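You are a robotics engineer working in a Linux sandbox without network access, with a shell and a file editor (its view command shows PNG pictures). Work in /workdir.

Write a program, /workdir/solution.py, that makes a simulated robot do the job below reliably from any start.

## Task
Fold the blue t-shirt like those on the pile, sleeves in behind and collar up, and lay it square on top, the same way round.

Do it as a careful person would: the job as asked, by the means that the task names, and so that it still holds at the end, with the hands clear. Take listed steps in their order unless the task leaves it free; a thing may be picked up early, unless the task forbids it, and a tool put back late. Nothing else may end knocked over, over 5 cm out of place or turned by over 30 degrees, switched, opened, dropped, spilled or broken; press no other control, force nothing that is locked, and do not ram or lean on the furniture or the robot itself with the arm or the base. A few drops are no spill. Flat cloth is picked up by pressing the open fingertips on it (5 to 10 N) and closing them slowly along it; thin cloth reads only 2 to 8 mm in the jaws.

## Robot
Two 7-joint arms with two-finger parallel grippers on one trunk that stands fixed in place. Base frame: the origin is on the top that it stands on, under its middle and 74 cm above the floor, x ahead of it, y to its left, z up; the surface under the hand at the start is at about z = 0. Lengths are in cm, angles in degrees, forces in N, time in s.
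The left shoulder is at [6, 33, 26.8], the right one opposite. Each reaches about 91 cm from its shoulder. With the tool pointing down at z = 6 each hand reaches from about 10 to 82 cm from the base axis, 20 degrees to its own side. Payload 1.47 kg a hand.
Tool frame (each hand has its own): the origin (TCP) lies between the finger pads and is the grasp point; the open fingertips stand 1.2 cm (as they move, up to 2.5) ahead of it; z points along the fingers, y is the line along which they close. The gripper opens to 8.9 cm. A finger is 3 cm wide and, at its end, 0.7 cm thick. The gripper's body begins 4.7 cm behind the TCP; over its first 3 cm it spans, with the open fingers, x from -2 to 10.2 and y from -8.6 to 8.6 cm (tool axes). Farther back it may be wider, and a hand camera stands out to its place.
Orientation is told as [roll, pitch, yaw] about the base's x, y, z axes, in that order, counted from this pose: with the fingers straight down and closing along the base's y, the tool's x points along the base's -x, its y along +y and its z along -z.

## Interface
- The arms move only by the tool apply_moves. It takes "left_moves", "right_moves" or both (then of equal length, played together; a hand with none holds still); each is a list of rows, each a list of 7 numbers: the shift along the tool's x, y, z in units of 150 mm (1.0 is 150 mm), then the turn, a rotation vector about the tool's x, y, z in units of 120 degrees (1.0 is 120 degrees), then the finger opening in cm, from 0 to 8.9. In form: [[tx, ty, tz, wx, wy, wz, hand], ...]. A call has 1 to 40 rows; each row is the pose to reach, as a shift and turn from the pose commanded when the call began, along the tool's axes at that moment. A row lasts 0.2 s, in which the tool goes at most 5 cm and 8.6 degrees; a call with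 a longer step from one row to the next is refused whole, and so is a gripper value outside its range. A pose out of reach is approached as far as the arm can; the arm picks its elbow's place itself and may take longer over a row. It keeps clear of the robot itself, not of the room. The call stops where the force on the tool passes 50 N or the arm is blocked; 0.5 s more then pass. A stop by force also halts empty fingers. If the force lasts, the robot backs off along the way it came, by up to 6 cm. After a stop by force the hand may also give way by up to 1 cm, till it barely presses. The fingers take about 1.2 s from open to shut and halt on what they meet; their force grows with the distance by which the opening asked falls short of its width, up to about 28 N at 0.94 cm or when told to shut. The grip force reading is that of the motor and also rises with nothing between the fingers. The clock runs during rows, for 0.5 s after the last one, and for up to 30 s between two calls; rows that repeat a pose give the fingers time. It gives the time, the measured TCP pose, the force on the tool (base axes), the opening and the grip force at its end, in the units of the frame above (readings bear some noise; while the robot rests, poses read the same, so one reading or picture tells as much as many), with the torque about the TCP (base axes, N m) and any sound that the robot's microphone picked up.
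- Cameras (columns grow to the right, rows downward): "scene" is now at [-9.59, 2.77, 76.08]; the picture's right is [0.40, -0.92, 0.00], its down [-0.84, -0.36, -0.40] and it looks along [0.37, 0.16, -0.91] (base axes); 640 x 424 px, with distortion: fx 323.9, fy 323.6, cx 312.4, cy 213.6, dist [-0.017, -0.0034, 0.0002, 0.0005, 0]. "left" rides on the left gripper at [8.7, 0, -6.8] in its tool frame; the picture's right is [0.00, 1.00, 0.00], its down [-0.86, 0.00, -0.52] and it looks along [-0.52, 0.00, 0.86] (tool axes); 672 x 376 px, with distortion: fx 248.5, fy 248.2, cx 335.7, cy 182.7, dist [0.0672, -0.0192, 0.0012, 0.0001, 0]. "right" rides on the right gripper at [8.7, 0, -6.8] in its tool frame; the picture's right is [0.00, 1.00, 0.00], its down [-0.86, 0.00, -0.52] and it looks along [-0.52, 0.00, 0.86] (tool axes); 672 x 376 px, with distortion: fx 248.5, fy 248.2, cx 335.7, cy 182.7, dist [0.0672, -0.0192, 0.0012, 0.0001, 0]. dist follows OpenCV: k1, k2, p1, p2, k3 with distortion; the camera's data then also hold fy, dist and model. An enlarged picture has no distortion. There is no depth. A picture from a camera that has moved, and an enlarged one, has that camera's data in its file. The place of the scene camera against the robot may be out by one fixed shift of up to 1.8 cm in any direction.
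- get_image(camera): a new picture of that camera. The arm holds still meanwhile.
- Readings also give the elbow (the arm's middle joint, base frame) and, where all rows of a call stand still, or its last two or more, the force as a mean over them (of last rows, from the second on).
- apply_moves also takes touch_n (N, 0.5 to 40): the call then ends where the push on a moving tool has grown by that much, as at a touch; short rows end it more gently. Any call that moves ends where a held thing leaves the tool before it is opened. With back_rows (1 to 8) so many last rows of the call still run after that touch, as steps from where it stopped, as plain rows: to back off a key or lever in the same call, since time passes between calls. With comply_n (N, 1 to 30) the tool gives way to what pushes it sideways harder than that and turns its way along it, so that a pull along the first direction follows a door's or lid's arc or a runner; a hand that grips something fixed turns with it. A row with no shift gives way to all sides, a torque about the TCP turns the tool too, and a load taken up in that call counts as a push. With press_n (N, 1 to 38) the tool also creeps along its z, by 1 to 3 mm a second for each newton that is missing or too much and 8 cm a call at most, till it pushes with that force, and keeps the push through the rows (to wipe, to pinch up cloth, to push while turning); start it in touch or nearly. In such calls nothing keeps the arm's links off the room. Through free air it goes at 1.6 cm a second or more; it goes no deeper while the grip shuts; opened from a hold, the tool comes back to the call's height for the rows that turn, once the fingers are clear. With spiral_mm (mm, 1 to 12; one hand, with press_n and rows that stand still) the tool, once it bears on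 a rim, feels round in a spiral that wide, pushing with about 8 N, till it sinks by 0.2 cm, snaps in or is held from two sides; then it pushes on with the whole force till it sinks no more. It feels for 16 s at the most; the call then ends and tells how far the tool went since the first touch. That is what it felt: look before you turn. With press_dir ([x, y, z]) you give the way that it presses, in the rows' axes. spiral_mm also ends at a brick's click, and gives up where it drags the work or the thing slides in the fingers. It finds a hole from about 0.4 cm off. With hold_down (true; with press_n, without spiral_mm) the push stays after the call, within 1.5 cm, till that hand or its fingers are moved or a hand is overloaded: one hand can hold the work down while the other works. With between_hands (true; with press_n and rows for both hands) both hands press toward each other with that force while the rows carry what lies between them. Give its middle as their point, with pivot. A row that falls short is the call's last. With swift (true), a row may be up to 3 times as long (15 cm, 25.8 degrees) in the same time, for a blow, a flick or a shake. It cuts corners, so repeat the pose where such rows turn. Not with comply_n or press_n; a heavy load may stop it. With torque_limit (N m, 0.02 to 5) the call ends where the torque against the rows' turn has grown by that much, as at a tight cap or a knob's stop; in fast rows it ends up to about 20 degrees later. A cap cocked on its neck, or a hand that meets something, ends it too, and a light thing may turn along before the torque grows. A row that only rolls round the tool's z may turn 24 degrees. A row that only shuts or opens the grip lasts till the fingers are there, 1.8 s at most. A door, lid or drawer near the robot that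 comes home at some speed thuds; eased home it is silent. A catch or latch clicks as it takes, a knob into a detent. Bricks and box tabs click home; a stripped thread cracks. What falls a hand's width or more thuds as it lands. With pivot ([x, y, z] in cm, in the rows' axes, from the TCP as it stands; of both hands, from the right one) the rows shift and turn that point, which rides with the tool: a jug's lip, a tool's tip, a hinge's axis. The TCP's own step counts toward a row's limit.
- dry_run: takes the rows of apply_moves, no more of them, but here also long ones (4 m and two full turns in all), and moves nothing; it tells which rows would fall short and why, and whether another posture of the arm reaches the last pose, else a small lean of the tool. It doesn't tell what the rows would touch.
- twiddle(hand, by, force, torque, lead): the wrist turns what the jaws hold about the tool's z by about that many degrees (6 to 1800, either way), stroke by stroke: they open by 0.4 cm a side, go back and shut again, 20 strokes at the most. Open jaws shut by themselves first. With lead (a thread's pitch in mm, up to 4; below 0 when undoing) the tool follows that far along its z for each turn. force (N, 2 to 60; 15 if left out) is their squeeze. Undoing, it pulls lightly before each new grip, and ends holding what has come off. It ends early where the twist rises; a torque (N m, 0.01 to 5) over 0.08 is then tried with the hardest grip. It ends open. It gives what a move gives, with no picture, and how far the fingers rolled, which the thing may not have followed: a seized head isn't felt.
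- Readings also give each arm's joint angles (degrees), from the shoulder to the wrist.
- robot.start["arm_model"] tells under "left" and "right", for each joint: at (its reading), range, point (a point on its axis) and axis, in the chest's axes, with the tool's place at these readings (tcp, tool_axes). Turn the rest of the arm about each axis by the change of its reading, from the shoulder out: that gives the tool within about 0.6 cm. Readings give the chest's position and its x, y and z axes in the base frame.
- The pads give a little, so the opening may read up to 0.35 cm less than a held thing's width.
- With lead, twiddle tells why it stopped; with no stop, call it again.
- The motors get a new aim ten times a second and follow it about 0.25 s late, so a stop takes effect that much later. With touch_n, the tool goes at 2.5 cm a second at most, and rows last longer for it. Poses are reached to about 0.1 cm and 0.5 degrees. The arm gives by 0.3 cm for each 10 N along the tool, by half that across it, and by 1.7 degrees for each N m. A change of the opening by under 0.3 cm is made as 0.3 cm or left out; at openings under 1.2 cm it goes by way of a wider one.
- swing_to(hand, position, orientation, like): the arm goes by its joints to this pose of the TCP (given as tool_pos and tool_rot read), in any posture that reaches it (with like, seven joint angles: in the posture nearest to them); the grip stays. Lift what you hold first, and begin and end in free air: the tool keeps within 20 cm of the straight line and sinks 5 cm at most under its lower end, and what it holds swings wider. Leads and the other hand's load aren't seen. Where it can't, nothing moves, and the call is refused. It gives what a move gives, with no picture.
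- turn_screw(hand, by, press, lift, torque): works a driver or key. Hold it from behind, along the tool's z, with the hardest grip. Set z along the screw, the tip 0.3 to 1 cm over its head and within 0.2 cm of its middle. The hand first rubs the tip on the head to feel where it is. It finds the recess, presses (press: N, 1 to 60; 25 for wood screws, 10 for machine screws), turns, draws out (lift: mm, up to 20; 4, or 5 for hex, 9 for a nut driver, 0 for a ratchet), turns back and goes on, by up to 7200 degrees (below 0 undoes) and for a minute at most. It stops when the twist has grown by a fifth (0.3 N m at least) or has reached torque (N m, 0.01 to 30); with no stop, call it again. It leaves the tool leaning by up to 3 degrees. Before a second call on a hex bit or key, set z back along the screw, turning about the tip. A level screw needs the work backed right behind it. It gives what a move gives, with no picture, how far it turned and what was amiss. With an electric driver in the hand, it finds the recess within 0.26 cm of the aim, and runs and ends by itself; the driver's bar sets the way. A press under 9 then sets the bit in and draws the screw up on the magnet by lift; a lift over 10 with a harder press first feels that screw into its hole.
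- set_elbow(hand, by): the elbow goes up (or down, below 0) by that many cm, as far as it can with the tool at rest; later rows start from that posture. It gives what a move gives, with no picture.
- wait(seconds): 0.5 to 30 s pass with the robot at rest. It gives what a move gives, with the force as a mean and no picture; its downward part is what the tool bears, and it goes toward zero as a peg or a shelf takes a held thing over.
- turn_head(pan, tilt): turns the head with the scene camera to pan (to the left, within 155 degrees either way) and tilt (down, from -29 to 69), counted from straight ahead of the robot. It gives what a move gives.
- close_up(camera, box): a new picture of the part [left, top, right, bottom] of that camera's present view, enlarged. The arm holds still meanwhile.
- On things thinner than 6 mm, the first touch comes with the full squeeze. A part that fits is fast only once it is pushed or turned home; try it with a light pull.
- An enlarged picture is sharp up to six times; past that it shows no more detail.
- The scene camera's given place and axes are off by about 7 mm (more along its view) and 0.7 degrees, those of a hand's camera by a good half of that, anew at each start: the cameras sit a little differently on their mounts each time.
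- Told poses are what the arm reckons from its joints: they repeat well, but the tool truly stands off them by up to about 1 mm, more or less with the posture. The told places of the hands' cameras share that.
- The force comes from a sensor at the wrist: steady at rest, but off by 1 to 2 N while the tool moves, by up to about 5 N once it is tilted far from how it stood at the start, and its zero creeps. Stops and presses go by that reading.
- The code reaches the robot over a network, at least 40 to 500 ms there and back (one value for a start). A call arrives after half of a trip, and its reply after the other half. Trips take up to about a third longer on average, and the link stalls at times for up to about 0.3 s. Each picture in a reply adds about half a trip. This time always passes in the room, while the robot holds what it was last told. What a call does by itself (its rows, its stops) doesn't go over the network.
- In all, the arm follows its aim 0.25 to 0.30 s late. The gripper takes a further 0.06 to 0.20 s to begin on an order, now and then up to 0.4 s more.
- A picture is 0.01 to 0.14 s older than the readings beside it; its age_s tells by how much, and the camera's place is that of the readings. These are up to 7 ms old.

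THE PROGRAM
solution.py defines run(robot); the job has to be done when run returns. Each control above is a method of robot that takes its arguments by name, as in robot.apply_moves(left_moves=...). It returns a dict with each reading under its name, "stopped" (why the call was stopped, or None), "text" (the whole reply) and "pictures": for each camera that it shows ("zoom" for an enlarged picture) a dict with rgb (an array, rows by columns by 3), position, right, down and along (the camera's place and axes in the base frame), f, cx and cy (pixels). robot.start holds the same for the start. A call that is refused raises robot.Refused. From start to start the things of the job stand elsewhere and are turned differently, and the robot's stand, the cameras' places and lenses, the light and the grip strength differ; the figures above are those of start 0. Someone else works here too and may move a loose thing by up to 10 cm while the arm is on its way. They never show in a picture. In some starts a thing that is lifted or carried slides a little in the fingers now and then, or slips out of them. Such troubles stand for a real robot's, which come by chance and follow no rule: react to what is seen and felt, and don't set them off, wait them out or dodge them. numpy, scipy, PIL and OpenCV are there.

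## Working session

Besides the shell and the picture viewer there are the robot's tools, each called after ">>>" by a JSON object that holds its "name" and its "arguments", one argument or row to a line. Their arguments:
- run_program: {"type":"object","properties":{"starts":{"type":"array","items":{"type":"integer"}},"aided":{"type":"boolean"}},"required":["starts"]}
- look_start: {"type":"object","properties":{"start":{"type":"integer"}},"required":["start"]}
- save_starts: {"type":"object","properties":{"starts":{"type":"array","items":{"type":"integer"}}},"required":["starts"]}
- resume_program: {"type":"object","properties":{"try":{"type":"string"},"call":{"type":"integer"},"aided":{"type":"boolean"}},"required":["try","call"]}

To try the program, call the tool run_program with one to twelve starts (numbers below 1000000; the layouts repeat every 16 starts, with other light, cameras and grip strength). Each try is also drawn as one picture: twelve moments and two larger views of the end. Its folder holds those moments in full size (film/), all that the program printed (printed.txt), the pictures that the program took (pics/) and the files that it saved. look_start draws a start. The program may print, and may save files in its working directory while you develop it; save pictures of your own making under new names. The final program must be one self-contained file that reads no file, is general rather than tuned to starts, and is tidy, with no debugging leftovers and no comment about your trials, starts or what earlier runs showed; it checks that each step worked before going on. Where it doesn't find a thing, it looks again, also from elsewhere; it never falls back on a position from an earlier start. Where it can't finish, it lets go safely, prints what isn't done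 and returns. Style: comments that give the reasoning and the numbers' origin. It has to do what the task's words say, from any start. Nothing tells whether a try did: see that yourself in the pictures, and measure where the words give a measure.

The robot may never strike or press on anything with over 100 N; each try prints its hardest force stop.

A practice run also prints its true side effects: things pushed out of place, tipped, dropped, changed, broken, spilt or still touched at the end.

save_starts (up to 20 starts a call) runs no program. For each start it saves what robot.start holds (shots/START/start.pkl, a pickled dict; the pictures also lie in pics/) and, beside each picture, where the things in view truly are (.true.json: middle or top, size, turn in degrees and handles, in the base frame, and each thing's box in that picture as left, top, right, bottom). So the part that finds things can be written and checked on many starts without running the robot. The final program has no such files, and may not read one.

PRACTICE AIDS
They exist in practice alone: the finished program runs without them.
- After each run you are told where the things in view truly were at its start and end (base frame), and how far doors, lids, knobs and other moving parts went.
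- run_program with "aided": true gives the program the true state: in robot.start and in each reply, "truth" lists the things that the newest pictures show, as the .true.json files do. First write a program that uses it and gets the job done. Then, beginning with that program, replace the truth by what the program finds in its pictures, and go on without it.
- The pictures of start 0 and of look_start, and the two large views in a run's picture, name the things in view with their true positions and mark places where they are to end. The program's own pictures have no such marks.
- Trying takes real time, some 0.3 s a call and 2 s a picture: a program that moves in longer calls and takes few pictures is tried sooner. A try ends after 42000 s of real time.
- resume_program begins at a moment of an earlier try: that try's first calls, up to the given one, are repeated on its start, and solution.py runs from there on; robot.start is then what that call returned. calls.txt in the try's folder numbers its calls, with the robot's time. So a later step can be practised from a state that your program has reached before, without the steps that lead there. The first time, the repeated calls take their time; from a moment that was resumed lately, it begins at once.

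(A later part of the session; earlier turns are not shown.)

View /workdir/runs/073_start232/film.png

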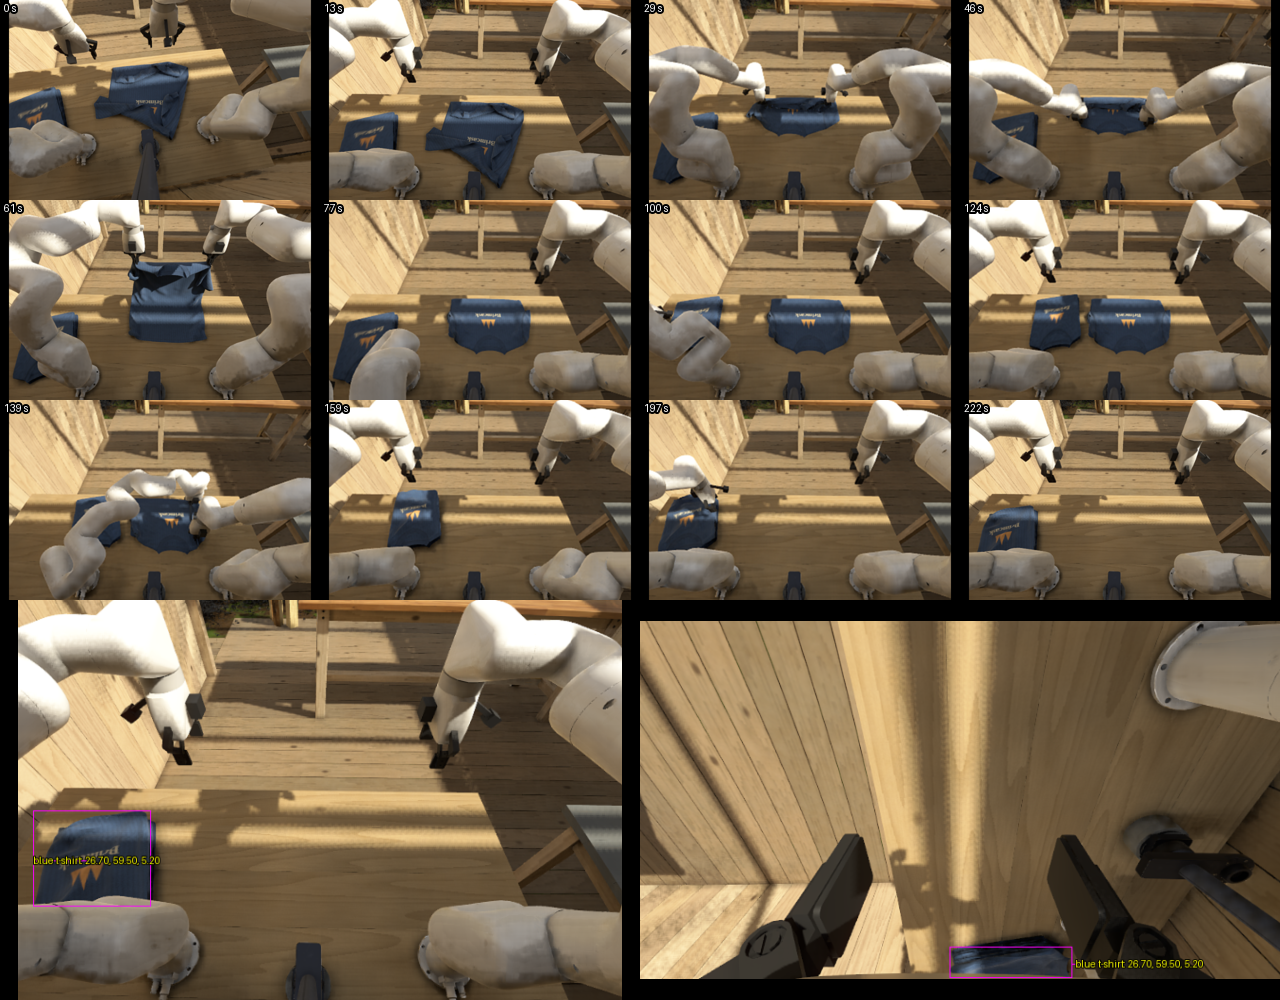

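View /tmp/m.png

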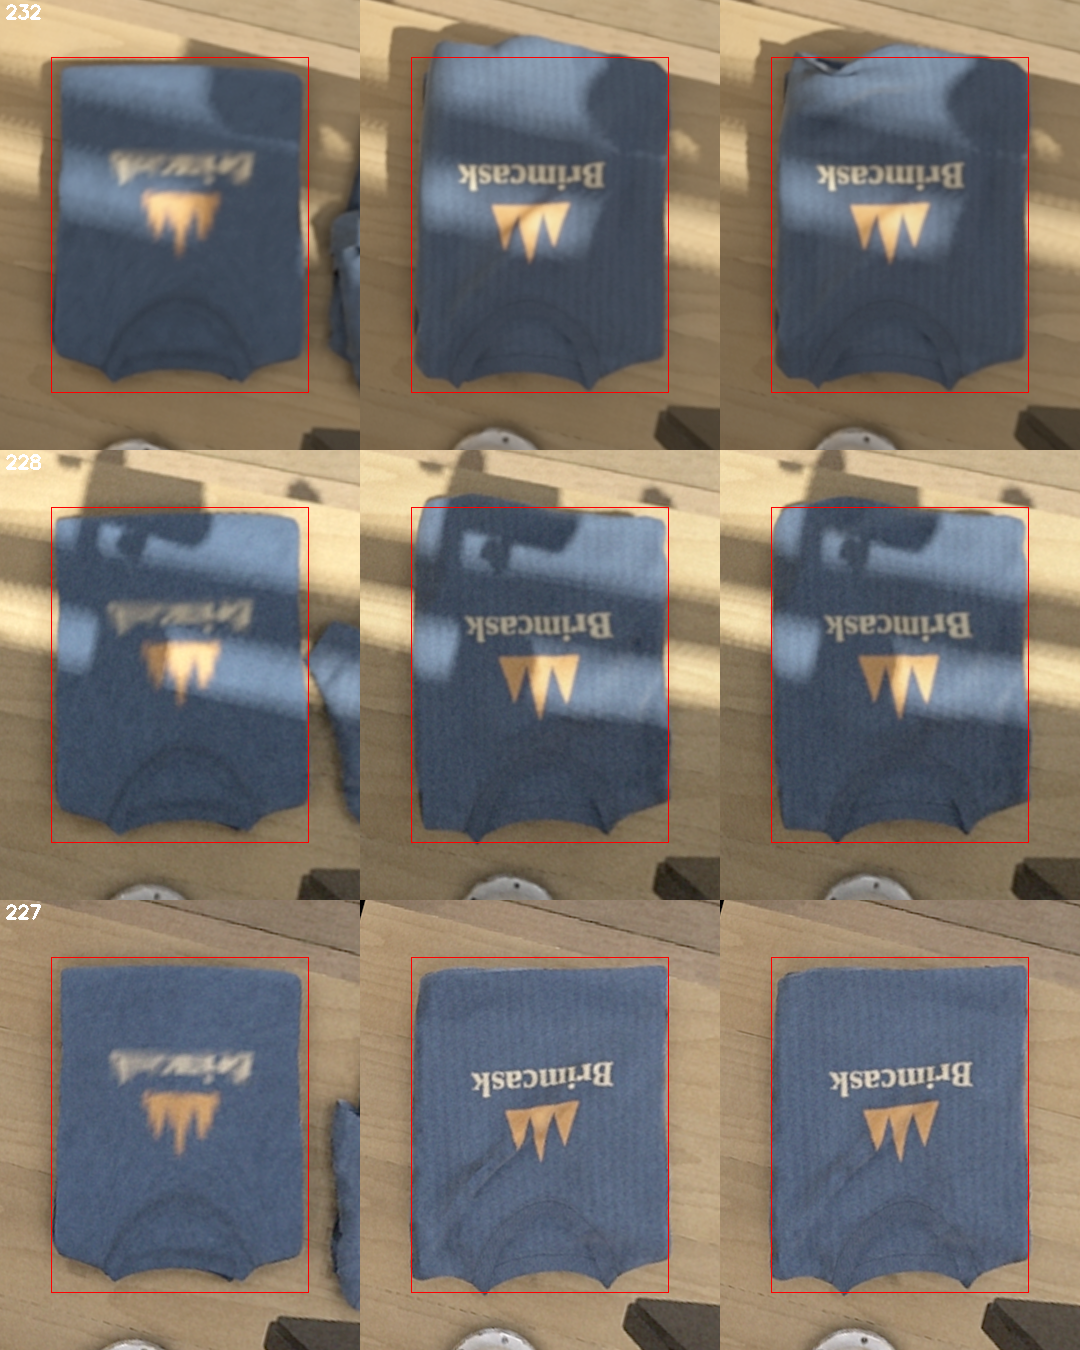

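```bash
cd /workdir && sed -n 700,940p solution.py
```

```text
                if sighting.collar is not None or not self.shaken:
                    return sighting
                first = first or sighting
        if first is None:
            raise Trouble('the shirt was not found')
        return first

    def seen_from_head(self, point):
        """The patch at a point in the head camera's picture of the last survey."""
        if not self.scene:
            raise Trouble('the head camera does not see the shirt')
        return min(self.scene, key=lambda patch: np.linalg.norm(GRID[patch] - point, axis=1).min())

    def check_unmoved(self, point, name):
        """Shifts are tried on a grid of 1 cm; up to two steps of it are put down to the picture."""
        if shift_of(self.seen_from_head(point), self.scene_mask()) > 2.1:
            raise Trouble(f'the {name} has been moved')

    def check_grip(self):
        for hand in HANDS:
            if not self.arms.holds(hand):
                raise Trouble(f'the {hand} hand holds no cloth')

    def pinch(self, spots, yaws, opening, force):
        """Presses the open fingertips on the cloth and closes them along it. A hand leans only
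        about the line along which it closes, so that both fingertips touch."""
        arms, above, touching = self.arms, {}, {}
        for hand in HANDS:
            lean, free = easy_lean(hand, (*spots[hand], 3.0)), unit(yaws[hand])
            gain = 1.2 if lean @ (spots[hand] - SHOULDER[hand]) > 0 else 0.7
            touching[hand] = pose(hand, (*spots[hand], 4.4), yaws[hand], free * np.clip(gain * lean @ free, -32, 32))
            above[hand] = (touching[hand][0] + (0, 0, 6), touching[hand][1], opening)
        arms.go(above)
        self.check_unmoved((spots['left'] + spots['right']) / 2, 'shirt')
        arms.go(touching)       # 2 cm over the table; the press creeps the rest of the way
        arms.move({'left': (), 'right': (), 'rows': 6}, press_n=force)
        arms.move({hand: (None, None, 0.0) for hand in HANDS}, press_n=force)
        self.check_grip()

    def pinch_again(self, hand, opening, shift=None):
        """Opens where it presses, which spreads the cloth again, and takes a firmer pinch there or
        close by. The other hand holds on."""
        arms = self.arms
        arms.go({hand: (None, None, opening)})
        if shift is not None:
            lifted = arms.at(hand) + (0, 0, 1.2)    # just clear of four plies
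            arms.go({hand: (lifted,)}, {hand: (lifted + (*shift, 0),)})
        arms.move({hand: (), 'rows': 6}, press_n=10.0)
        arms.move({hand: (None, None, 0.0)}, press_n=10.0)
        self.check_grip()

    def let_go(self, opening):
        """Opens only a little, so as not to spread the cloth, and draws out along the fingers."""
        arms = self.arms
        arms.go({hand: (None, None, opening) for hand in HANDS},
                {hand: (arms.at(hand) - 8.5 * arms.axes(hand)[:, 2],) for hand in HANDS})

    def shake_out(self, views):
        """Hangs the shirt from its two far corners and lays it down away from the robot. What
        hangs lowest, the shoulders, falls open and comes to lie flat on the near side."""
        arms = self.arms
        inner = {hand: GRID[shrunk(views[hand], 2.6)] for hand in HANDS}    # both fingertips have to land on cloth
        spots = {hand: inner[hand][np.argmax(inner[hand] @ unit(42 * SIDE[hand]))] for hand in HANDS}
        half = np.linalg.norm(spots['left'] - spots['right']) / 2
        if half < 10:
            raise Trouble('the shirt lies too narrow for two hands')

        def both(x, z, **more):
            return {**{hand: pose(hand, (x, half * SIDE[hand], z), OUTWARD[hand]) for hand in HANDS}, **more}
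        self.pinch(spots, OUTWARD, 5.0, 7.0)
        self.shaken, self.halved = True, False
        # Up till it is clear of the table, in toward the robot, a pause to settle, and out again.
        arms.go(both(46, 25), both(41, 52), both(29, 54, rows=4), both(29, 54, rows=3),
                both(54, 27), both(51, 5), smooth=6)
        self.check_grip()
        self.let_go(4.0)

    def pinch_shoulders(self, collar, u, v):
        self.pinch({hand: place((u, v * SIDE[hand]), collar) for hand in HANDS},
                   {hand: ACROSS + collar[2] for hand in HANDS}, 4.5, 7.0)
        self.halved = False

    def lay_chest(self, both, x):
        """Brings the pinched shoulders back toward the robot and down at x, with 2 cm of slack so
        as not to pull the fold along. The collar hangs on the near side of the pinches: fingers
        that point that way and go 0.5 too far lay it out flat, which gains another 0.5."""
        leading = (-25, 0)
        self.arms.go(both(x + 15.5, 15), both(x - 1.0, 3.3, lean=leading),
                     both(x - 0.5, 1.3, lean=leading, rows=3), smooth=3)
        self.check_grip()
        self.halved = True
        self.let_go(4.0)

    def fold_half(self, collar):
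        """Hangs the shirt from the shoulders, lays the lower half down away from the robot and
        brings the chest back over it."""
        arms = self.arms
        # The head camera will have to find the hem. The collar shows how far off it sees things.
        seen, miss = fit_outline(self.seen_from_head(place((8, 0), collar)), polyline(TOP_EDGE), (8, 0),
                                 [collar[2]], collar[:2] + shifts(4, 0.5))
        head_error = seen[:2] - collar[:2] if miss < 0.6 else np.zeros(2)
        grip_u, grip_v = 8.0, 20.0              # just inside the shoulder seams
        self.pinch_shoulders(collar, grip_u, grip_v)
        both = abreast(grip_v)
        # 59 cm hang from the pinches and sag by 4, so at 67 the hem swings free. It hangs 3 cm
        # beyond the leaning fingers and has to be still before it touches down.
        arms.go(both(38, 18, -2), both(43, 46, -7), both(40, 66), both(HANG_X, 67, step=2.5), smooth=6)
        arms.call('wait', seconds=2.5)
        self.check_grip()
        # The hands are already going out when the hem touches, or it would tuck under. Going out
        # as fast as down then lays the cloth without dragging it, till half of it is down.
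        arms.go(both(HANG_X, 66, step=2.0), both(HANG_X + 3, 61.5, step=2.5), both(56, 31, step=4.0), smooth=3)
        self.check_grip()
        lying = patches(self.scene_mask() & (GRID[..., 1] < SHIRT_Y + 25))
        if not lying:
            raise Trouble('the hem was not found')
        hem_x = strip(lying[0], (head_error[0], SHIRT_Y + head_error[1], 0), -FOLD).min()
        self.lay_chest(both, np.clip(hem_x - HEM_U, *NECK_X) + grip_u)

    def shake_half(self, shirt):
        """For a half fold with rumpled shoulders: hangs the shirt from its fold, so that they fall
        smooth, and lays it down collar first. It ends too far out, and move_half fetches it."""
        arms, grip_v = self.arms, 18.5          # the body is 45 wide
        box, size = box_around(shirt)
        points = local(GRID[shirt], box)
        body = points[points[:, 0] > size[0] / 2 - 6, 1]        # the sleeves end short of the fold
        lines = {hand: (body.min() + body.max()) / 2 + grip_v * SIDE[hand] for hand in HANDS}
        self.pinch({hand: place((strip(shirt, box, v).max() - 3.0, v), box) for hand, v in lines.items()},
                   {hand: ACROSS + box[2] for hand in HANDS}, 4.5, 8.0)
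        self.halved, both = False, abreast(grip_v)
        self.repairs.add('shake')
        arms.go(both(42, 15), both(31, 33), both(21, 39, step=2.5), smooth=5)      # 33 cm hang from the pinches
        arms.call('wait', seconds=2.0)
        self.check_grip()
        arms.go(both(21, 37, step=2.0), both(54, 7, step=3.5), both(60, 2.0, rows=3), smooth=3)     # 4 cm of drag
        self.check_grip()
        self.halved = True
        self.let_go(4.0)

    def move_half(self, collar):
        """For a half fold that is tucked or lies in the wrong place: lifts shoulders and hem
        together, and lays the shirt down fold first, with enough drag to pull it smooth."""
        grip_u, grip_v = 10.5, 17.0             # both fingertips land over the hem
        self.pinch_shoulders(collar, grip_u, grip_v)
        both = abreast(grip_v)
        self.arms.go(both(46, 16), both(56, 27, step=3.0), smooth=5)
        self.arms.call('wait', seconds=1.5)
        self.check_grip()
        self.lay_chest(both, np.mean(NECK_X) + grip_u)
        self.repairs.add('smooth')

    def fold_sides(self, collar, lengths):
        """Pinches the half-folded shirt at both ends of its right fold line and lays it on the pile."""
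        arms, length, longest = self.arms, lengths[0], max(lengths)
        # The near pinch has to catch the hem under the chest too, which is known to about 1 cm.
        # Much beyond u = 9 the collar would droop from it.
        hem_u = 2 * length - SHIRT_LENGTH
        near = max(np.clip(hem_u + 1.7, 7.8, 9.2), nearest_pinch(collar))
        grip_u = {'right': near, 'left': max(length - FAR_INSET, near + 21)}    # any closer and the wrists meet
        # The hands laid the shirt square, so a slight slant of its collar is mostly shear. A fold
        # line that followed it would leave a wrinkle across the chest.
        heading = collar[2] - np.clip(0.75 * collar[2], -1.5, 1.5)
        line = np.r_[place((near, -FOLD), collar) - near * unit(heading), heading]
        spots = {hand: place((grip_u[hand], 0), line) for hand in HANDS}
        arms.travel({'right': ((*spots['right'] + (2, -8), 16), ACROSS),
                     'left': ((*spots['left'] + (0, 8), 18), ACROSS)})
        self.pinch(spots, {hand: ACROSS + heading for hand in HANDS}, 5.0, 8.0)
        # Four plies read about 0.65, two 0.3 to 0.5. With only the upper two in the jaws, the lower
        # half would fall away from the near pinch, or roll inward from the far one.
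        for least in (0.5, 0.43):
            if arms.width('right') < least and grip_u['left'] - grip_u['right'] > 22:
                grip_u['right'] += 1.5
                self.pinch_again('right', 5.0, 1.5 * unit(heading))
        swell = 0.6             # what the half fold gains in length once it is doubled
        for least in (0.55, 0.5):
            if arms.width('left') < least:
                self.pinch_again('left', 6.5)
                swell = 1.6     # and more where it has been spread and gathered again
        self.check_unmoved(self.pile.frame[:2], 'pile')
        along = {hand: grip_u[hand] - (longest + swell - SIDE[hand] * TAUT) / 2 for hand in HANDS}  # the pile's u
        self.lay_on_pile(np.r_[place((longest / 2, 0), line), heading], along)

    def lay_on_pile(self, start, along):
        """Lifts the right fold line from the frame `start`, so that the right side and sleeve fall
        behind it. Going left over the pile lays the left side and sleeve down; coming back lays
        the chest over them and the right side under itself."""
        arms, pile = self.arms, self.pile.frame
        # Tilting draws the left elbow back. If the pile lies near, less of it keeps the elbow off the wall.
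        room = np.interp(place((along['left'], TURN_V), pile)[0], [42, 47], [0.6, 1])

        def both(frame, v, z, leans=(None, None), tilt=0.0, skew=0.0):
            """`leans` are the hands' leans to the left: only so does the right arm reach the pile.
            `tilt` is the part of TILT by which each is then turned about the line across the shirt."""
            across, leg = unit(frame[2] + 90), {}
            for hand, lean in zip(HANDS, leans):
                tips = np.r_[place((along[hand], v + skew * SIDE[hand] / 2), frame), z]
                axes = held(hand, tips, ACROSS + frame[2], None if lean is None else lean * across)[1]
                turn = -SIDE[hand] * TILT[hand] * tilt * room
                axes = Rotation.from_rotvec(turn * np.r_[across, 0], degrees=True).as_matrix() @ axes
                leg[hand] = (tips - TIP * axes[:, 2], axes)
            return leg

        def on_the_way(part, y):
            return start[0] + part * (pile[0] - start[0]), y, start[2] + part * (pile[2] - start[2])

        high = PILE_TOP + CARRY_HEIGHT
        arms.go(both(on_the_way(0.1, start[1] + 11), 0, 14), both(on_the_way(0.4, start[1] + 23), 0, 30, (None, 25)),
                both(on_the_way(0.8, 10), 0, high, (None, 55)), both(pile, -9, high + 1, (0, 70), 0.85),
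                both(pile, TOUCH_V, PILE_TOP + TOUCH_HEIGHT, (-10, 70), 1),
                both(pile, TURN_V, PILE_TOP + TURN_HEIGHT, (-10, 65), 1, SKEW), smooth=5)
        self.check_grip()
        # Down till the whole flap lies, then back with 2 cm of slack, so as not to drag it. The right
        # fold bulges 1.5 beyond the fingertips, and a little more where the sleeve is under it.
        arms.go(both(pile, TURN_V - 1, PILE_TOP + 26.5, (-10, 60), 1, SKEW),
                both(pile, 2.0, PILE_TOP + 13.5, (12, 48), 0.65, SKEW / 2),
                both(pile, -12.3, PILE_TOP + 1.7, (35, 35), 0.2, -0.5), smooth=3)
        self.laid = True
        self.let_go(3.0)
        arms.park(['left'])     # the left arm first: it is in the right one's way
        arms.park()

    def free_hands(self):
        """After a step that broke off: lays down what the hands hold, in the middle of the table
        and from no height, and lifts them."""
        arms = self.arms
        holding = [hand for hand in HANDS if arms.holds(hand)]
        if not self.laid and any(arms.at(hand)[2] > 12 for hand in holding):
            def carry_to(goal, **options):
                way = goal - (arms.at('left') + arms.at('right')) / 2
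                arms.move({hand: pose(hand, arms.at(hand) + way, arms.yaw(hand)) for hand in HANDS}, **options)

            carry_to((38, -5, max((arms.at('left')[2] + arms.at('right')[2]) / 2, 30)))
            carry_to((44, -5, 16))
            carry_to((44, -5, 7), touch_n=6.0)
        if holding:
            arms.move({hand: (None, None, 4.0) for hand in holding})
        for hand in HANDS:
            if arms.at(hand)[2] < 16:
                arms.move({hand: ((*arms.at(hand)[:2], 17),)})

    def next_step(self):
```

```bash
cd /workdir && sed -n 140,345p solution.py
```

```text
    return cv2.remap(pic['rgb'], np.where(ahead, column, -9).astype('f4'), np.where(ahead, row, -9).astype('f4'),
                     cv2.INTER_LINEAR)


def blue_in(pic, z):
    """Mask of the blue cloth. Blue against red is the same in sun and shade, and judging it
    against the wood cancels the camera's colour cast: grey things read about 0.2 above the
    wood, the cloth about 0.45."""
    colour = cv2.GaussianBlur(top_view(pic, z).astype('f4'), (0, 0), 0.8)
    blueness = (colour[..., 2] - colour[..., 0]) / (colour[..., 2] + colour[..., 0] + 20)
    wood = blueness[blueness < -0.12]
    if not wood.size:
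        raise Trouble('a camera does not see the table')
    return blueness > max(np.median(wood) + 0.32, 0.01)


def disc(radius):
    cells = 2 * int(round(radius * PX)) + 1
    return cv2.getStructuringElement(cv2.MORPH_ELLIPSE, (cells, cells))


def shrunk(mask, by):
    return cv2.erode(mask.astype('u1'), disc(by)) > 0


def grown(mask, by):
    return cv2.dilate(mask.astype('u1'), disc(by)) > 0


def patches(mask, neck=0.25):
    """Filled patches of at least 150 cm2, the largest first, parted where they are joined by
    no more than twice `neck`."""
    labels, _ = ndimage.label(shrunk(mask, neck))
    cores = [labels == i for i, size in enumerate(np.bincount(labels.ravel())) if i and size > 150 * PX ** 2]
    filled = [ndimage.binary_fill_holes(grown(core, 2.5 * neck) & mask) for core in cores]
    return sorted(filled, key=np.sum, reverse=True)


def rim_of(mask):
    return GRID[mask & ~ndimage.binary_erosion(mask)]


def depth_in(mask):
    """A function that tells how far points lie inside the mask's rim (below 0 outside)."""
    field = ndimage.distance_transform_edt(mask) - ndimage.distance_transform_edt(~mask)
    field = (field - 0.5 * np.sign(field)) / PX

    def depth(points):
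        cells = (np.asarray(points, float) - GRID[0, 0]) * PX
        values = ndimage.map_coordinates(field, cells.reshape(-1, 2).T, order=1, mode='nearest')
        return values.reshape(cells.shape[:-1])
    return depth


def strip(mask, frame, v):
    """The u of all the mask's points along the line at v."""
    points = local(GRID[mask], frame)
    u = points[np.abs(points[:, 1] - v) < 1.0, 0]
    if not u.size:
        raise Trouble('the cloth is not where it should be')
    return u


def fit_outline(mask, outline, inner, headings, origins=None):
    """Lays a known outline on the mask's rim, with the point `inner` on the cloth.
    Gives the frame and the mean miss."""
    depth = depth_in(mask)

    def miss(frame, at=np.zeros((1, 2))):
        off_rim = np.minimum(np.abs(depth(at[:, None] + place(outline, frame))), 2.5).mean(-1)
        return off_rim + 2.0 * (depth(at + place(inner, frame)) < 1)

    rim, guesses = rim_of(mask)[::3], []
    for heading in headings:
        at = rim - place(outline[len(outline) // 2], (0, 0, heading)) if origins is None else origins
        guesses.append(np.r_[at[miss((0, 0, heading), at).argmin()], heading])
    guess = min(guesses, key=lambda frame: miss(frame)[0])
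    simplex = guess + np.vstack([np.zeros(3), np.diag([0.7, 0.7, 2.0])])
    best = optimize.minimize(lambda frame: miss(frame)[0], guess, method='Nelder-Mead',
                             options={'initial_simplex': simplex, 'xatol': 0.03, 'fatol': 0.002})
    return best.x, float(best.fun)


class Sighting:
    """The shirt's patch in each hand's camera. `collar` is the shirt's frame, if its collar and
    shoulders lie flat toward the robot; else None."""

    def __init__(self, views):
        self.views, self.fits, self.collar = views, {}, None
        # A flat top edge fits to a map cell; a tucked one misses by twice that. A fit that takes one
        # neck point for the other is nearly as close, but leaves the second over 1 cm off the cloth.
        for hand, shirt in views.items():
            frame, miss = fit_outline(shirt, polyline(TOP_EDGE), (8, 0), range(-30, 31, 5))
            if miss < 0.42 and depth_in(shirt)(place(NECK_POINTS, frame)).min() > -0.8:
                self.fits[hand] = frame
        if self.fits:       # the cameras disagree by up to 2 cm, and the nearer counts more
            weights = [np.interp(frame[1] * SIDE[hand], [SHIRT_Y, -SHIRT_Y], [0.01, 1])
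                       for hand, frame in self.fits.items()]
            self.collar = np.average(list(self.fits.values()), axis=0, weights=weights)

    def half_fold(self, frames):
        """The u of the half fold on the right fold line, the middle and the left fold line, as the mean
        of the cameras named in hand -> frame. The left one is the farther and loses 0.4 to blur."""
        return np.mean([[strip(self.views[hand], frame, v).max() + 0.4 * (hand == 'left') for v in (-FOLD, 0, FOLD)]
                        for hand, frame in frames.items()], axis=0)

    def lengths(self):
        """From the neck points to the half fold. Each camera's scale is out by about 1 %, so both count."""
        return self.half_fold(self.fits)

    def shared_frame(self):
        """Along the shirt both cameras are good to about 0.5 cm, so the frame is moved to where they
        together see the half fold. That shows even when a finger hides the collar from one."""
        shift = np.mean(self.half_fold(dict.fromkeys(HANDS, self.collar)) - self.lengths())
        return np.r_[place((np.clip(shift, -1, 1), 0), self.collar), self.collar[2]]

    def is_tucked(self):
        """Whether it is too short. The side folds add 1 cm, and then it has to be within 2.5 of the pile."""
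        return self.lengths().mean() < 2 * PILE_HALF[0] - 3.5


def box_around(mask):
    """The smallest rectangle round a patch: its frame, heading away from the robot, and size."""
    rim = rim_of(mask)
    heading = wrap(cv2.minAreaRect(rim.astype('f4'))[2], 90)
    points = local(rim, (0, 0, heading))
    middle = place((points.max(0) + points.min(0)) / 2, (0, 0, heading))
    return np.r_[middle, heading], np.ptp(points, axis=0) + 1 / PX


def has_half_size(shirt):
    """Whether it is as large as a half-folded shirt, rumpled or not: no more than 2.5 longer than
    the pile's shirts, and 45 wide plus what the sleeves add."""
    length, width = box_around(shirt)[1]
    return 25 < length < 2 * PILE_HALF[0] + 2.5 and 42 < width < 64


def nearest_pinch(collar):
    """The least u at which the right hand can stand on the right fold line. Nearer than 19.2 to
    its own foot, the elbow is folded to its stop."""
    line = polyline([(0, -FOLD), (30, -FOLD)])
    too_near = np.linalg.norm(place(line, collar) - SHOULDER['right'], axis=1) < 19.2
    return line[too_near, 0].max(initial=0) + 0.5


def is_in_place(collar):
    """Whether a half-folded shirt lies where the side folds can start."""
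    return (abs(collar[2]) < 8 and abs(collar[1] - SHIRT_Y) < 3.5
            and collar[0] < NECK_X[1] + 2 and nearest_pinch(collar) < 10)


def print_middle(patch, blue, frame):
    """The middle (u, v) of the print on a shirt's chest; None if no print shows."""
    ink = GRID[shrunk(patch, 1.5) & ~blue]
    return local(ink, frame).mean(0) if len(ink) > 15 * PX ** 2 else None


def shift_of(patch, mask):
    """How far a patch has moved in a newer mask. Parts of its rim that an arm hides miss
    by the same capped amount at every shift, so they do not count."""
    tried = shifts(12, 1.0)
    miss = np.minimum(np.abs(depth_in(mask)(tried[:, None] + rim_of(patch)[::4])), 1.5).mean(-1)
    return np.linalg.norm(tried[miss.argmin()])


# ------------------------------------------------------------------ moving

def attitude(yaw, lean):
    """Tool axes: fingers down and turned by yaw, then their tips swung toward the level vector
    `lean` by its length in degrees."""
    swing = Rotation.from_rotvec(np.radians([lean[1], -lean[0], 0.0]))
    return (swing * Rotation.from_euler('z', yaw, degrees=True)).as_matrix() @ DOWN


def easy_lean(hand, point):
    """The least lean that keeps the wrist where the arm is at ease. Far out or high up, the
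    fingers point outward, so that the wrist stays some cm within the 65 that the arm spans.
    Close in they point inward, which keeps the elbow off the wall behind the robot."""
    out = np.asarray(point[:2], float) - SHOULDER[hand]
    radius, z = np.linalg.norm(out), point[2]
    sin, cos = np.sin(np.radians(np.arange(66))), np.cos(np.radians(np.arange(66)))
    span = np.hypot(radius - WRIST_BACK * sin - WRIST_ASIDE * cos,
                    z + WRIST_BACK * cos - WRIST_ASIDE * sin - SHOULDER_Z)
    outward = np.argmin(np.maximum(span, np.interp(z, [3, 60], [59, 62.5])))
    too_near = max(0.0, np.interp(z, [3, 15, 40, 55], [29, 34, 34, 26]) - radius)
    inward = min(32.0, 2.2 * too_near) if z < 56 else 0.0   # 2.2 degrees move the wrist by 1 cm
    return out / radius * (outward - inward)


def pose(hand, point, yaw, lean=None):
    """(place, axes) with the TCP at the point."""
    point = np.asarray(point, float)
    return point, attitude(yaw, easy_lean(hand, point) if lean is None else lean)


def held(hand, point, yaw, lean=None):
    """(place, axes) with the shut fingertips, and so the cloth in them, at the point."""
    axes = pose(hand, np.add(point, (0, 0, TIP)), yaw, lean)[1]
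    return np.asarray(point, float) - TIP * axes[:, 2], axes


def abreast(half_span):
    """Gives a maker of legs for two hands that hold the shirt side by side, with 0.6 of slack
    each to spare the grips."""
    def leg(x, z, y=SHIRT_Y, lean=None, **more):
        poses = {hand: held(hand, (x, y + (half_span - 0.6) * SIDE[hand], z), ACROSS, lean) for hand in HANDS}
```

```bash
cd /workdir && ls dev | tr '\n' ' '; echo; ls runs/073_start232 runs/073_start232/pics | tr '\n' ' '; cat dev/vis.py dev/em.py dev/ev.py | head -120
```

```text
args.py c5.py cf.py coll.py coll2.py coll3.py coll4.py coll5.py coll6.py coll7.py coll8.py core.py devtools.py e1.py e2.py e3.py e4.py e5.py em.py er.py eu.py ev.py ext.py fc.py feat.py final.py final_023.py final_028.py final_029.py final_039.py final_040.py final_042.py final_052.py final_055.py final_062.py final_063.py final_064.py final_072.py hf.py hl.py hs.py kin.py len2.py len3.py lib0.py mk.sh mkf.sh mkr.sh mkr2.sh ml.py mont.py o.py replay.py res.log res.py res2.py res3.py res4.py see.py sh.py shim.py sl.py sm.sh steps.py steps_old15.py steps_old17.py sum.py variants.py vis.py wrap5.py x1.py x10.py x2.py x3.py x4.py x5.py x6.py x7.py x8.py x9.py 
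runs/073_start232: calls.txt film film.png pics printed.txt solution.py  runs/073_start232/pics: 000_left.json 000_left.png 000_right.json 000_right.png 000_scene.json 000_scene.png 006_scene.json 006_scene.png 007_left.json 007_left.png 008_right.json 008_right.png 010_scene.json 010_scene.png 019_scene.json 019_scene.png 020_left.json 020_left.png 021_right.json 021_right.png 023_scene.json 023_scene.png 033_scene.json 033_scene.png 038_scene.json 038_scene.png 039_left.json 039_left.png 040_right.json 040_right.png 042_left.json 042_left.png 053_left.json 053_left.png 064_left.json 064_left.png 067_left.json 067_left.png 071_scene.json 071_scene.png 072_left.json 072_left.png 073_right.json 073_right.png 076_scene.json 076_scene.png 081_scene.json 081_scene.png 091_left.json 091_left.png 098_left.json 098_left.png 108_left.json 108_left.png 117_left.json 117_left.png import numpy as np, cv2, json, pickle
from PIL import Image
def project(p,P):
    d=np.asarray(P,float)-np.asarray(p['position'])
    z=d@np.asarray(p['along']); zz=np.maximum(z,1e-3)
    x=d@np.asarray(p['right'])/zz; y=d@np.asarray(p['down'])/zz
    k=p.get('dist')
    ok=z>1
    if k is not None:
        r2=x*x+y*y; ok=ok&(r2<3.0)
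        g=1+k[0]*r2+k[1]*r2**2+k[4]*r2**3
        x,y=x*g+2*k[2]*x*y+k[3]*(r2+2*x*x), y*g+k[2]*(r2+2*y*y)+2*k[3]*x*y
    u=p['f']*x+p['cx']; v=p.get('fy',p['f'])*y+p['cy']
    return np.where(ok,u,-1e4),np.where(ok,v,-1e4)
def ortho(p,z=0.5,x0=-25,x1=75,y0=-65,y1=100,s=6):
    xs=x1-(np.arange(int((x1-x0)*s))+.5)/s; ys=y1-(np.arange(int((y1-y0)*s))+.5)/s
    X,Y=np.meshgrid(xs,ys,indexing='ij')
    u,v=project(p,np.stack([X,Y,np.full_like(X,z)],-1))
    return cv2.remap(p['rgb'],u.astype('f4'),v.astype('f4'),cv2.INTER_LINEAR)
def grid(im,x0=-25,x1=75,y0=-65,y1=100,s=6,step=10):
    im=np.ascontiguousarray(im); ov=im.copy()
    for x in range(int(np.ceil(x0/step))*step,int(x1)+1,step):
        r=int((x1-x)*s); cv2.line(ov,(0,r),(im.shape[1],r),(255,255,255),1); cv2.putText(im,str(x),(2,r-2),0,.4,(255,255,0),1);cv2.putText(ov,str(x),(2,r-2),0,.4,(255,255,0),1)
    for y in range(int(np.ceil(y0/step))*step,int(y1)+1,step):
        c=int((y1-y)*s); cv2.line(ov,(c,0),(c,im.shape[0]),(255,255,255),1); cv2.putText(im,str(y),(c+2,12),0,.4,(255,255,0),1);cv2.putText(ov,str(y),(c+2,12),0,.4,(255,255,0),1)
    return cv2.addWeighted(im,.75,ov,.25,0)
def load(path):
    if path.endswith('.pkl'): return pickle.load(open(path,'rb'))
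    p=json.load(open(path[:-4]+'.json')); p['rgb']=np.array(Image.open(path).convert('RGB')); return p
"""em.py RUN [starts]: packet edges in the pile's true frame, camera bias taken out by the bare pile's picture"""
import sys, glob, re; sys.path.insert(0,'/workdir/dev')
from vis import *
from ev import frame_view
from scipy import ndimage
THRESH=[float(__import__("os").environ.get("TH",0.03))]
def mask_of(im,bare=False):
    c=cv2.GaussianBlur(((im/255.)**(1/.7)*255).astype('f4'),(0,0),1); b=(c[...,2]-c[...,0])/(c[...,2]+c[...,0]+20)
    m=cv2.morphologyEx((b>THRESH[0]).astype('u1'),cv2.MORPH_OPEN,np.ones((3,3)))
    m=ndimage.binary_fill_holes(m); k=cv2.getStructuringElement(cv2.MORPH_ELLIPSE,(41,41))
    l,n=ndimage.label(cv2.erode(m.astype('u1'),k)); core=(l==np.bincount(l.ravel())[1:].argmax()+1)
    if bare: m=m&(cv2.dilate(core.astype('u1'),np.ones((47,47),'u1'))>0)|m&(np.arange(m.shape[0])[:,None]>340)&(np.abs(np.arange(m.shape[1])-180)<100)
    l,n=ndimage.label(m); return ndimage.binary_fill_holes(l==np.bincount(l.ravel())[1:].argmax()+1)
def raw_view(p,fr,z,s=9,U=25,Vv=20):
    us=U-(np.arange(2*U*s)+.5)/s; vs=Vv-(np.arange(2*Vv*s)+.5)/s
    u,v=np.meshgrid(us,vs,indexing='ij'); a=np.radians(fr[2])
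    P=np.stack([fr[0]+u*np.cos(a)-v*np.sin(a), fr[1]+u*np.sin(a)+v*np.cos(a), np.full_like(u,z)],-1)
    x,y=project(p,P); im=cv2.remap(p['rgb'],x.astype('f4'),y.astype('f4'),cv2.INTER_CUBIC)
    return (255*(im/255.)**0.7).astype('u1'),u,v
def edges(p,fr,z):
    im,u,v=raw_view(p,fr,z); m=mask_of(im,z<4); u,v=u[m],v[m]
    f=lambda a,b,c,fn:fn(a[np.abs(b-c)<1])
    return np.array([f(v,u,c,np.max) for c in(-12,0,13)]+[f(v,u,c,np.min) for c in(-12,0,13)]+[f(u,v,c,np.max) for c in(10,0,-10)]+[u[v>2].min(),u[v<-2].min()])
if __name__=='__main__':
    run=sys.argv[1]; B=[];Pk=[];ims=[];CC=[]
    ds=[f'runs/{run}_start{s}' for s in sys.argv[2:]] or sorted(glob.glob(f'runs/{run}_start*'),key=lambda d:int(d.split('start')[1]))
    rows=[]
    for d in ds:
        try: l=[l for l in open(d+'/log.txt') if l.startswith('placed [')][0]
        except Exception: continue
        m=re.search(r'\(\[([-\d.]+), ([-\d.]+)\], ([-\d.]+)\)',l); fr=[float(m[1]),float(m[2]),float(m[3])-90]
        me=[float(x) for x in re.findall(r'-?[\d.]+',l[:l.index(']')])]
        ps=[(f,load(f)) for f in sorted(glob.glob(d+'/pics/*_left.png'))]
        z=[f for f in sorted(glob.glob(d+'/pics/*_zoom.png')) if load(f)['position'][0]>15][0]; zp=load(z)
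        same=[p for f,p in ps if np.linalg.norm(np.subtract(p['position'],zp['position']))<4 and f<z]
        b=edges(same[0],fr,3.2); rows.append((d,fr,me,b,zp,same[0])); B.append(b)
    B=np.array(B); mb=np.median(B,0); np.set_printoptions(precision=1,suppress=True,linewidth=200,floatmode='fixed')
    print('      left n/m/f | right n/m/f | far l/m/r | neck l/r\nbare',mb)
    for d,fr,me,b,zp,bp in rows:
        dv=np.median((b-mb)[:6]); du=np.median((b-mb)[6:]); a=np.radians(fr[2]); c,s=np.cos(a),np.sin(a)
        f2=[fr[0]+du*c-dv*s,fr[1]+du*s+dv*c,fr[2]]; e=edges(zp,f2,5.5); Pk.append(e)
        dm=np.subtract(me,fr); t=eval([l for l in open(d+'/log.txt') if l.startswith('true')][0][5:]); C=np.array(t['corners'])[:,:2]-fr[:2]; C=np.c_[C@(c,s),C@(-s,c)]; CC.append(C.ravel())
        print(d.split('start')[1],e,'corners FR FL NL NR',C.ravel(),'top',t['top_z'])
        im=frame_view(zp,f2,5.5); cv2.putText(im,d.split('start')[1],(5,18),0,.6,(255,255,255),2); ims.append(im)
    print('mean',np.mean(Pk,0),'\nsd  ',np.std(Pk,0))
    print('corners',np.mean(CC,0),np.std(CC,0))
    if len(ims)%4: ims.append(frame_view(bp,f2,3.2))
    while len(ims)%4: ims.append(ims[0]*0)
    Image.fromarray(np.vstack([np.hstack(ims[i:i+4]) for i in range(0,len(ims),4)])).save('/tmp/m.png')
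"""ev.py run starts... : the placed picture in the true pile's frame, with the true outline"""
import sys, glob, re; sys.path.insert(0,'/workdir/dev')
from vis import *
def frame_view(p, fr, z, s=9, U=25, Vv=20):
    us=U-(np.arange(2*U*s)+.5)/s; vs=Vv-(np.arange(2*Vv*s)+.5)/s
    u,v=np.meshgrid(us,vs,indexing='ij'); a=np.radians(fr[2])
    P=np.stack([fr[0]+u*np.cos(a)-v*np.sin(a), fr[1]+u*np.sin(a)+v*np.cos(a), np.full_like(u,z)],-1)
    x,y=project(p,P); im=cv2.remap(p['rgb'],x.astype('f4'),y.astype('f4'),cv2.INTER_CUBIC)
    im=(255*(im/255.)**0.7).astype('u1')
    for (l,w,c) in ((18.6,14.3,(255,0,0)),):
        cv2.rectangle(im,(int((Vv-w)*s),int((U-l)*s)),(int((Vv+w)*s),int((U+l)*s)),c,1)
    return im
if __name__=='__main__':
    run=sys.argv[1]; which=sys.argv[2]; ims=[]
    for st in sys.argv[3:]:
        d=f'runs/{run}_start{st}'
        lines=[l for l in open(d+'/log.txt') if l.startswith(which+' [')]
        if not lines: continue
        m=re.search(r'\(\[([-\d.]+), ([-\d.]+)\], ([-\d.]+)\)',lines[-1]); fr=[float(m[1]),float(m[2]),float(m[3])-90]
        zs=[f for f in sorted(glob.glob(d+'/pics/*_zoom.png')) if load(f)['position'][0]>15]
        im=frame_view(load(zs[-1 if which=='end' else 0]),fr,5.5)
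        cv2.putText(im,st,(5,18),0,.6,(255,255,255),2); ims.append(im)
    cols=4
    while len(ims)%cols: ims.append(ims[0]*0)
    Image.fromarray(np.vstack([np.hstack(ims[i:i+cols]) for i in range(0,len(ims),cols)])).save('/tmp/m.png')
```

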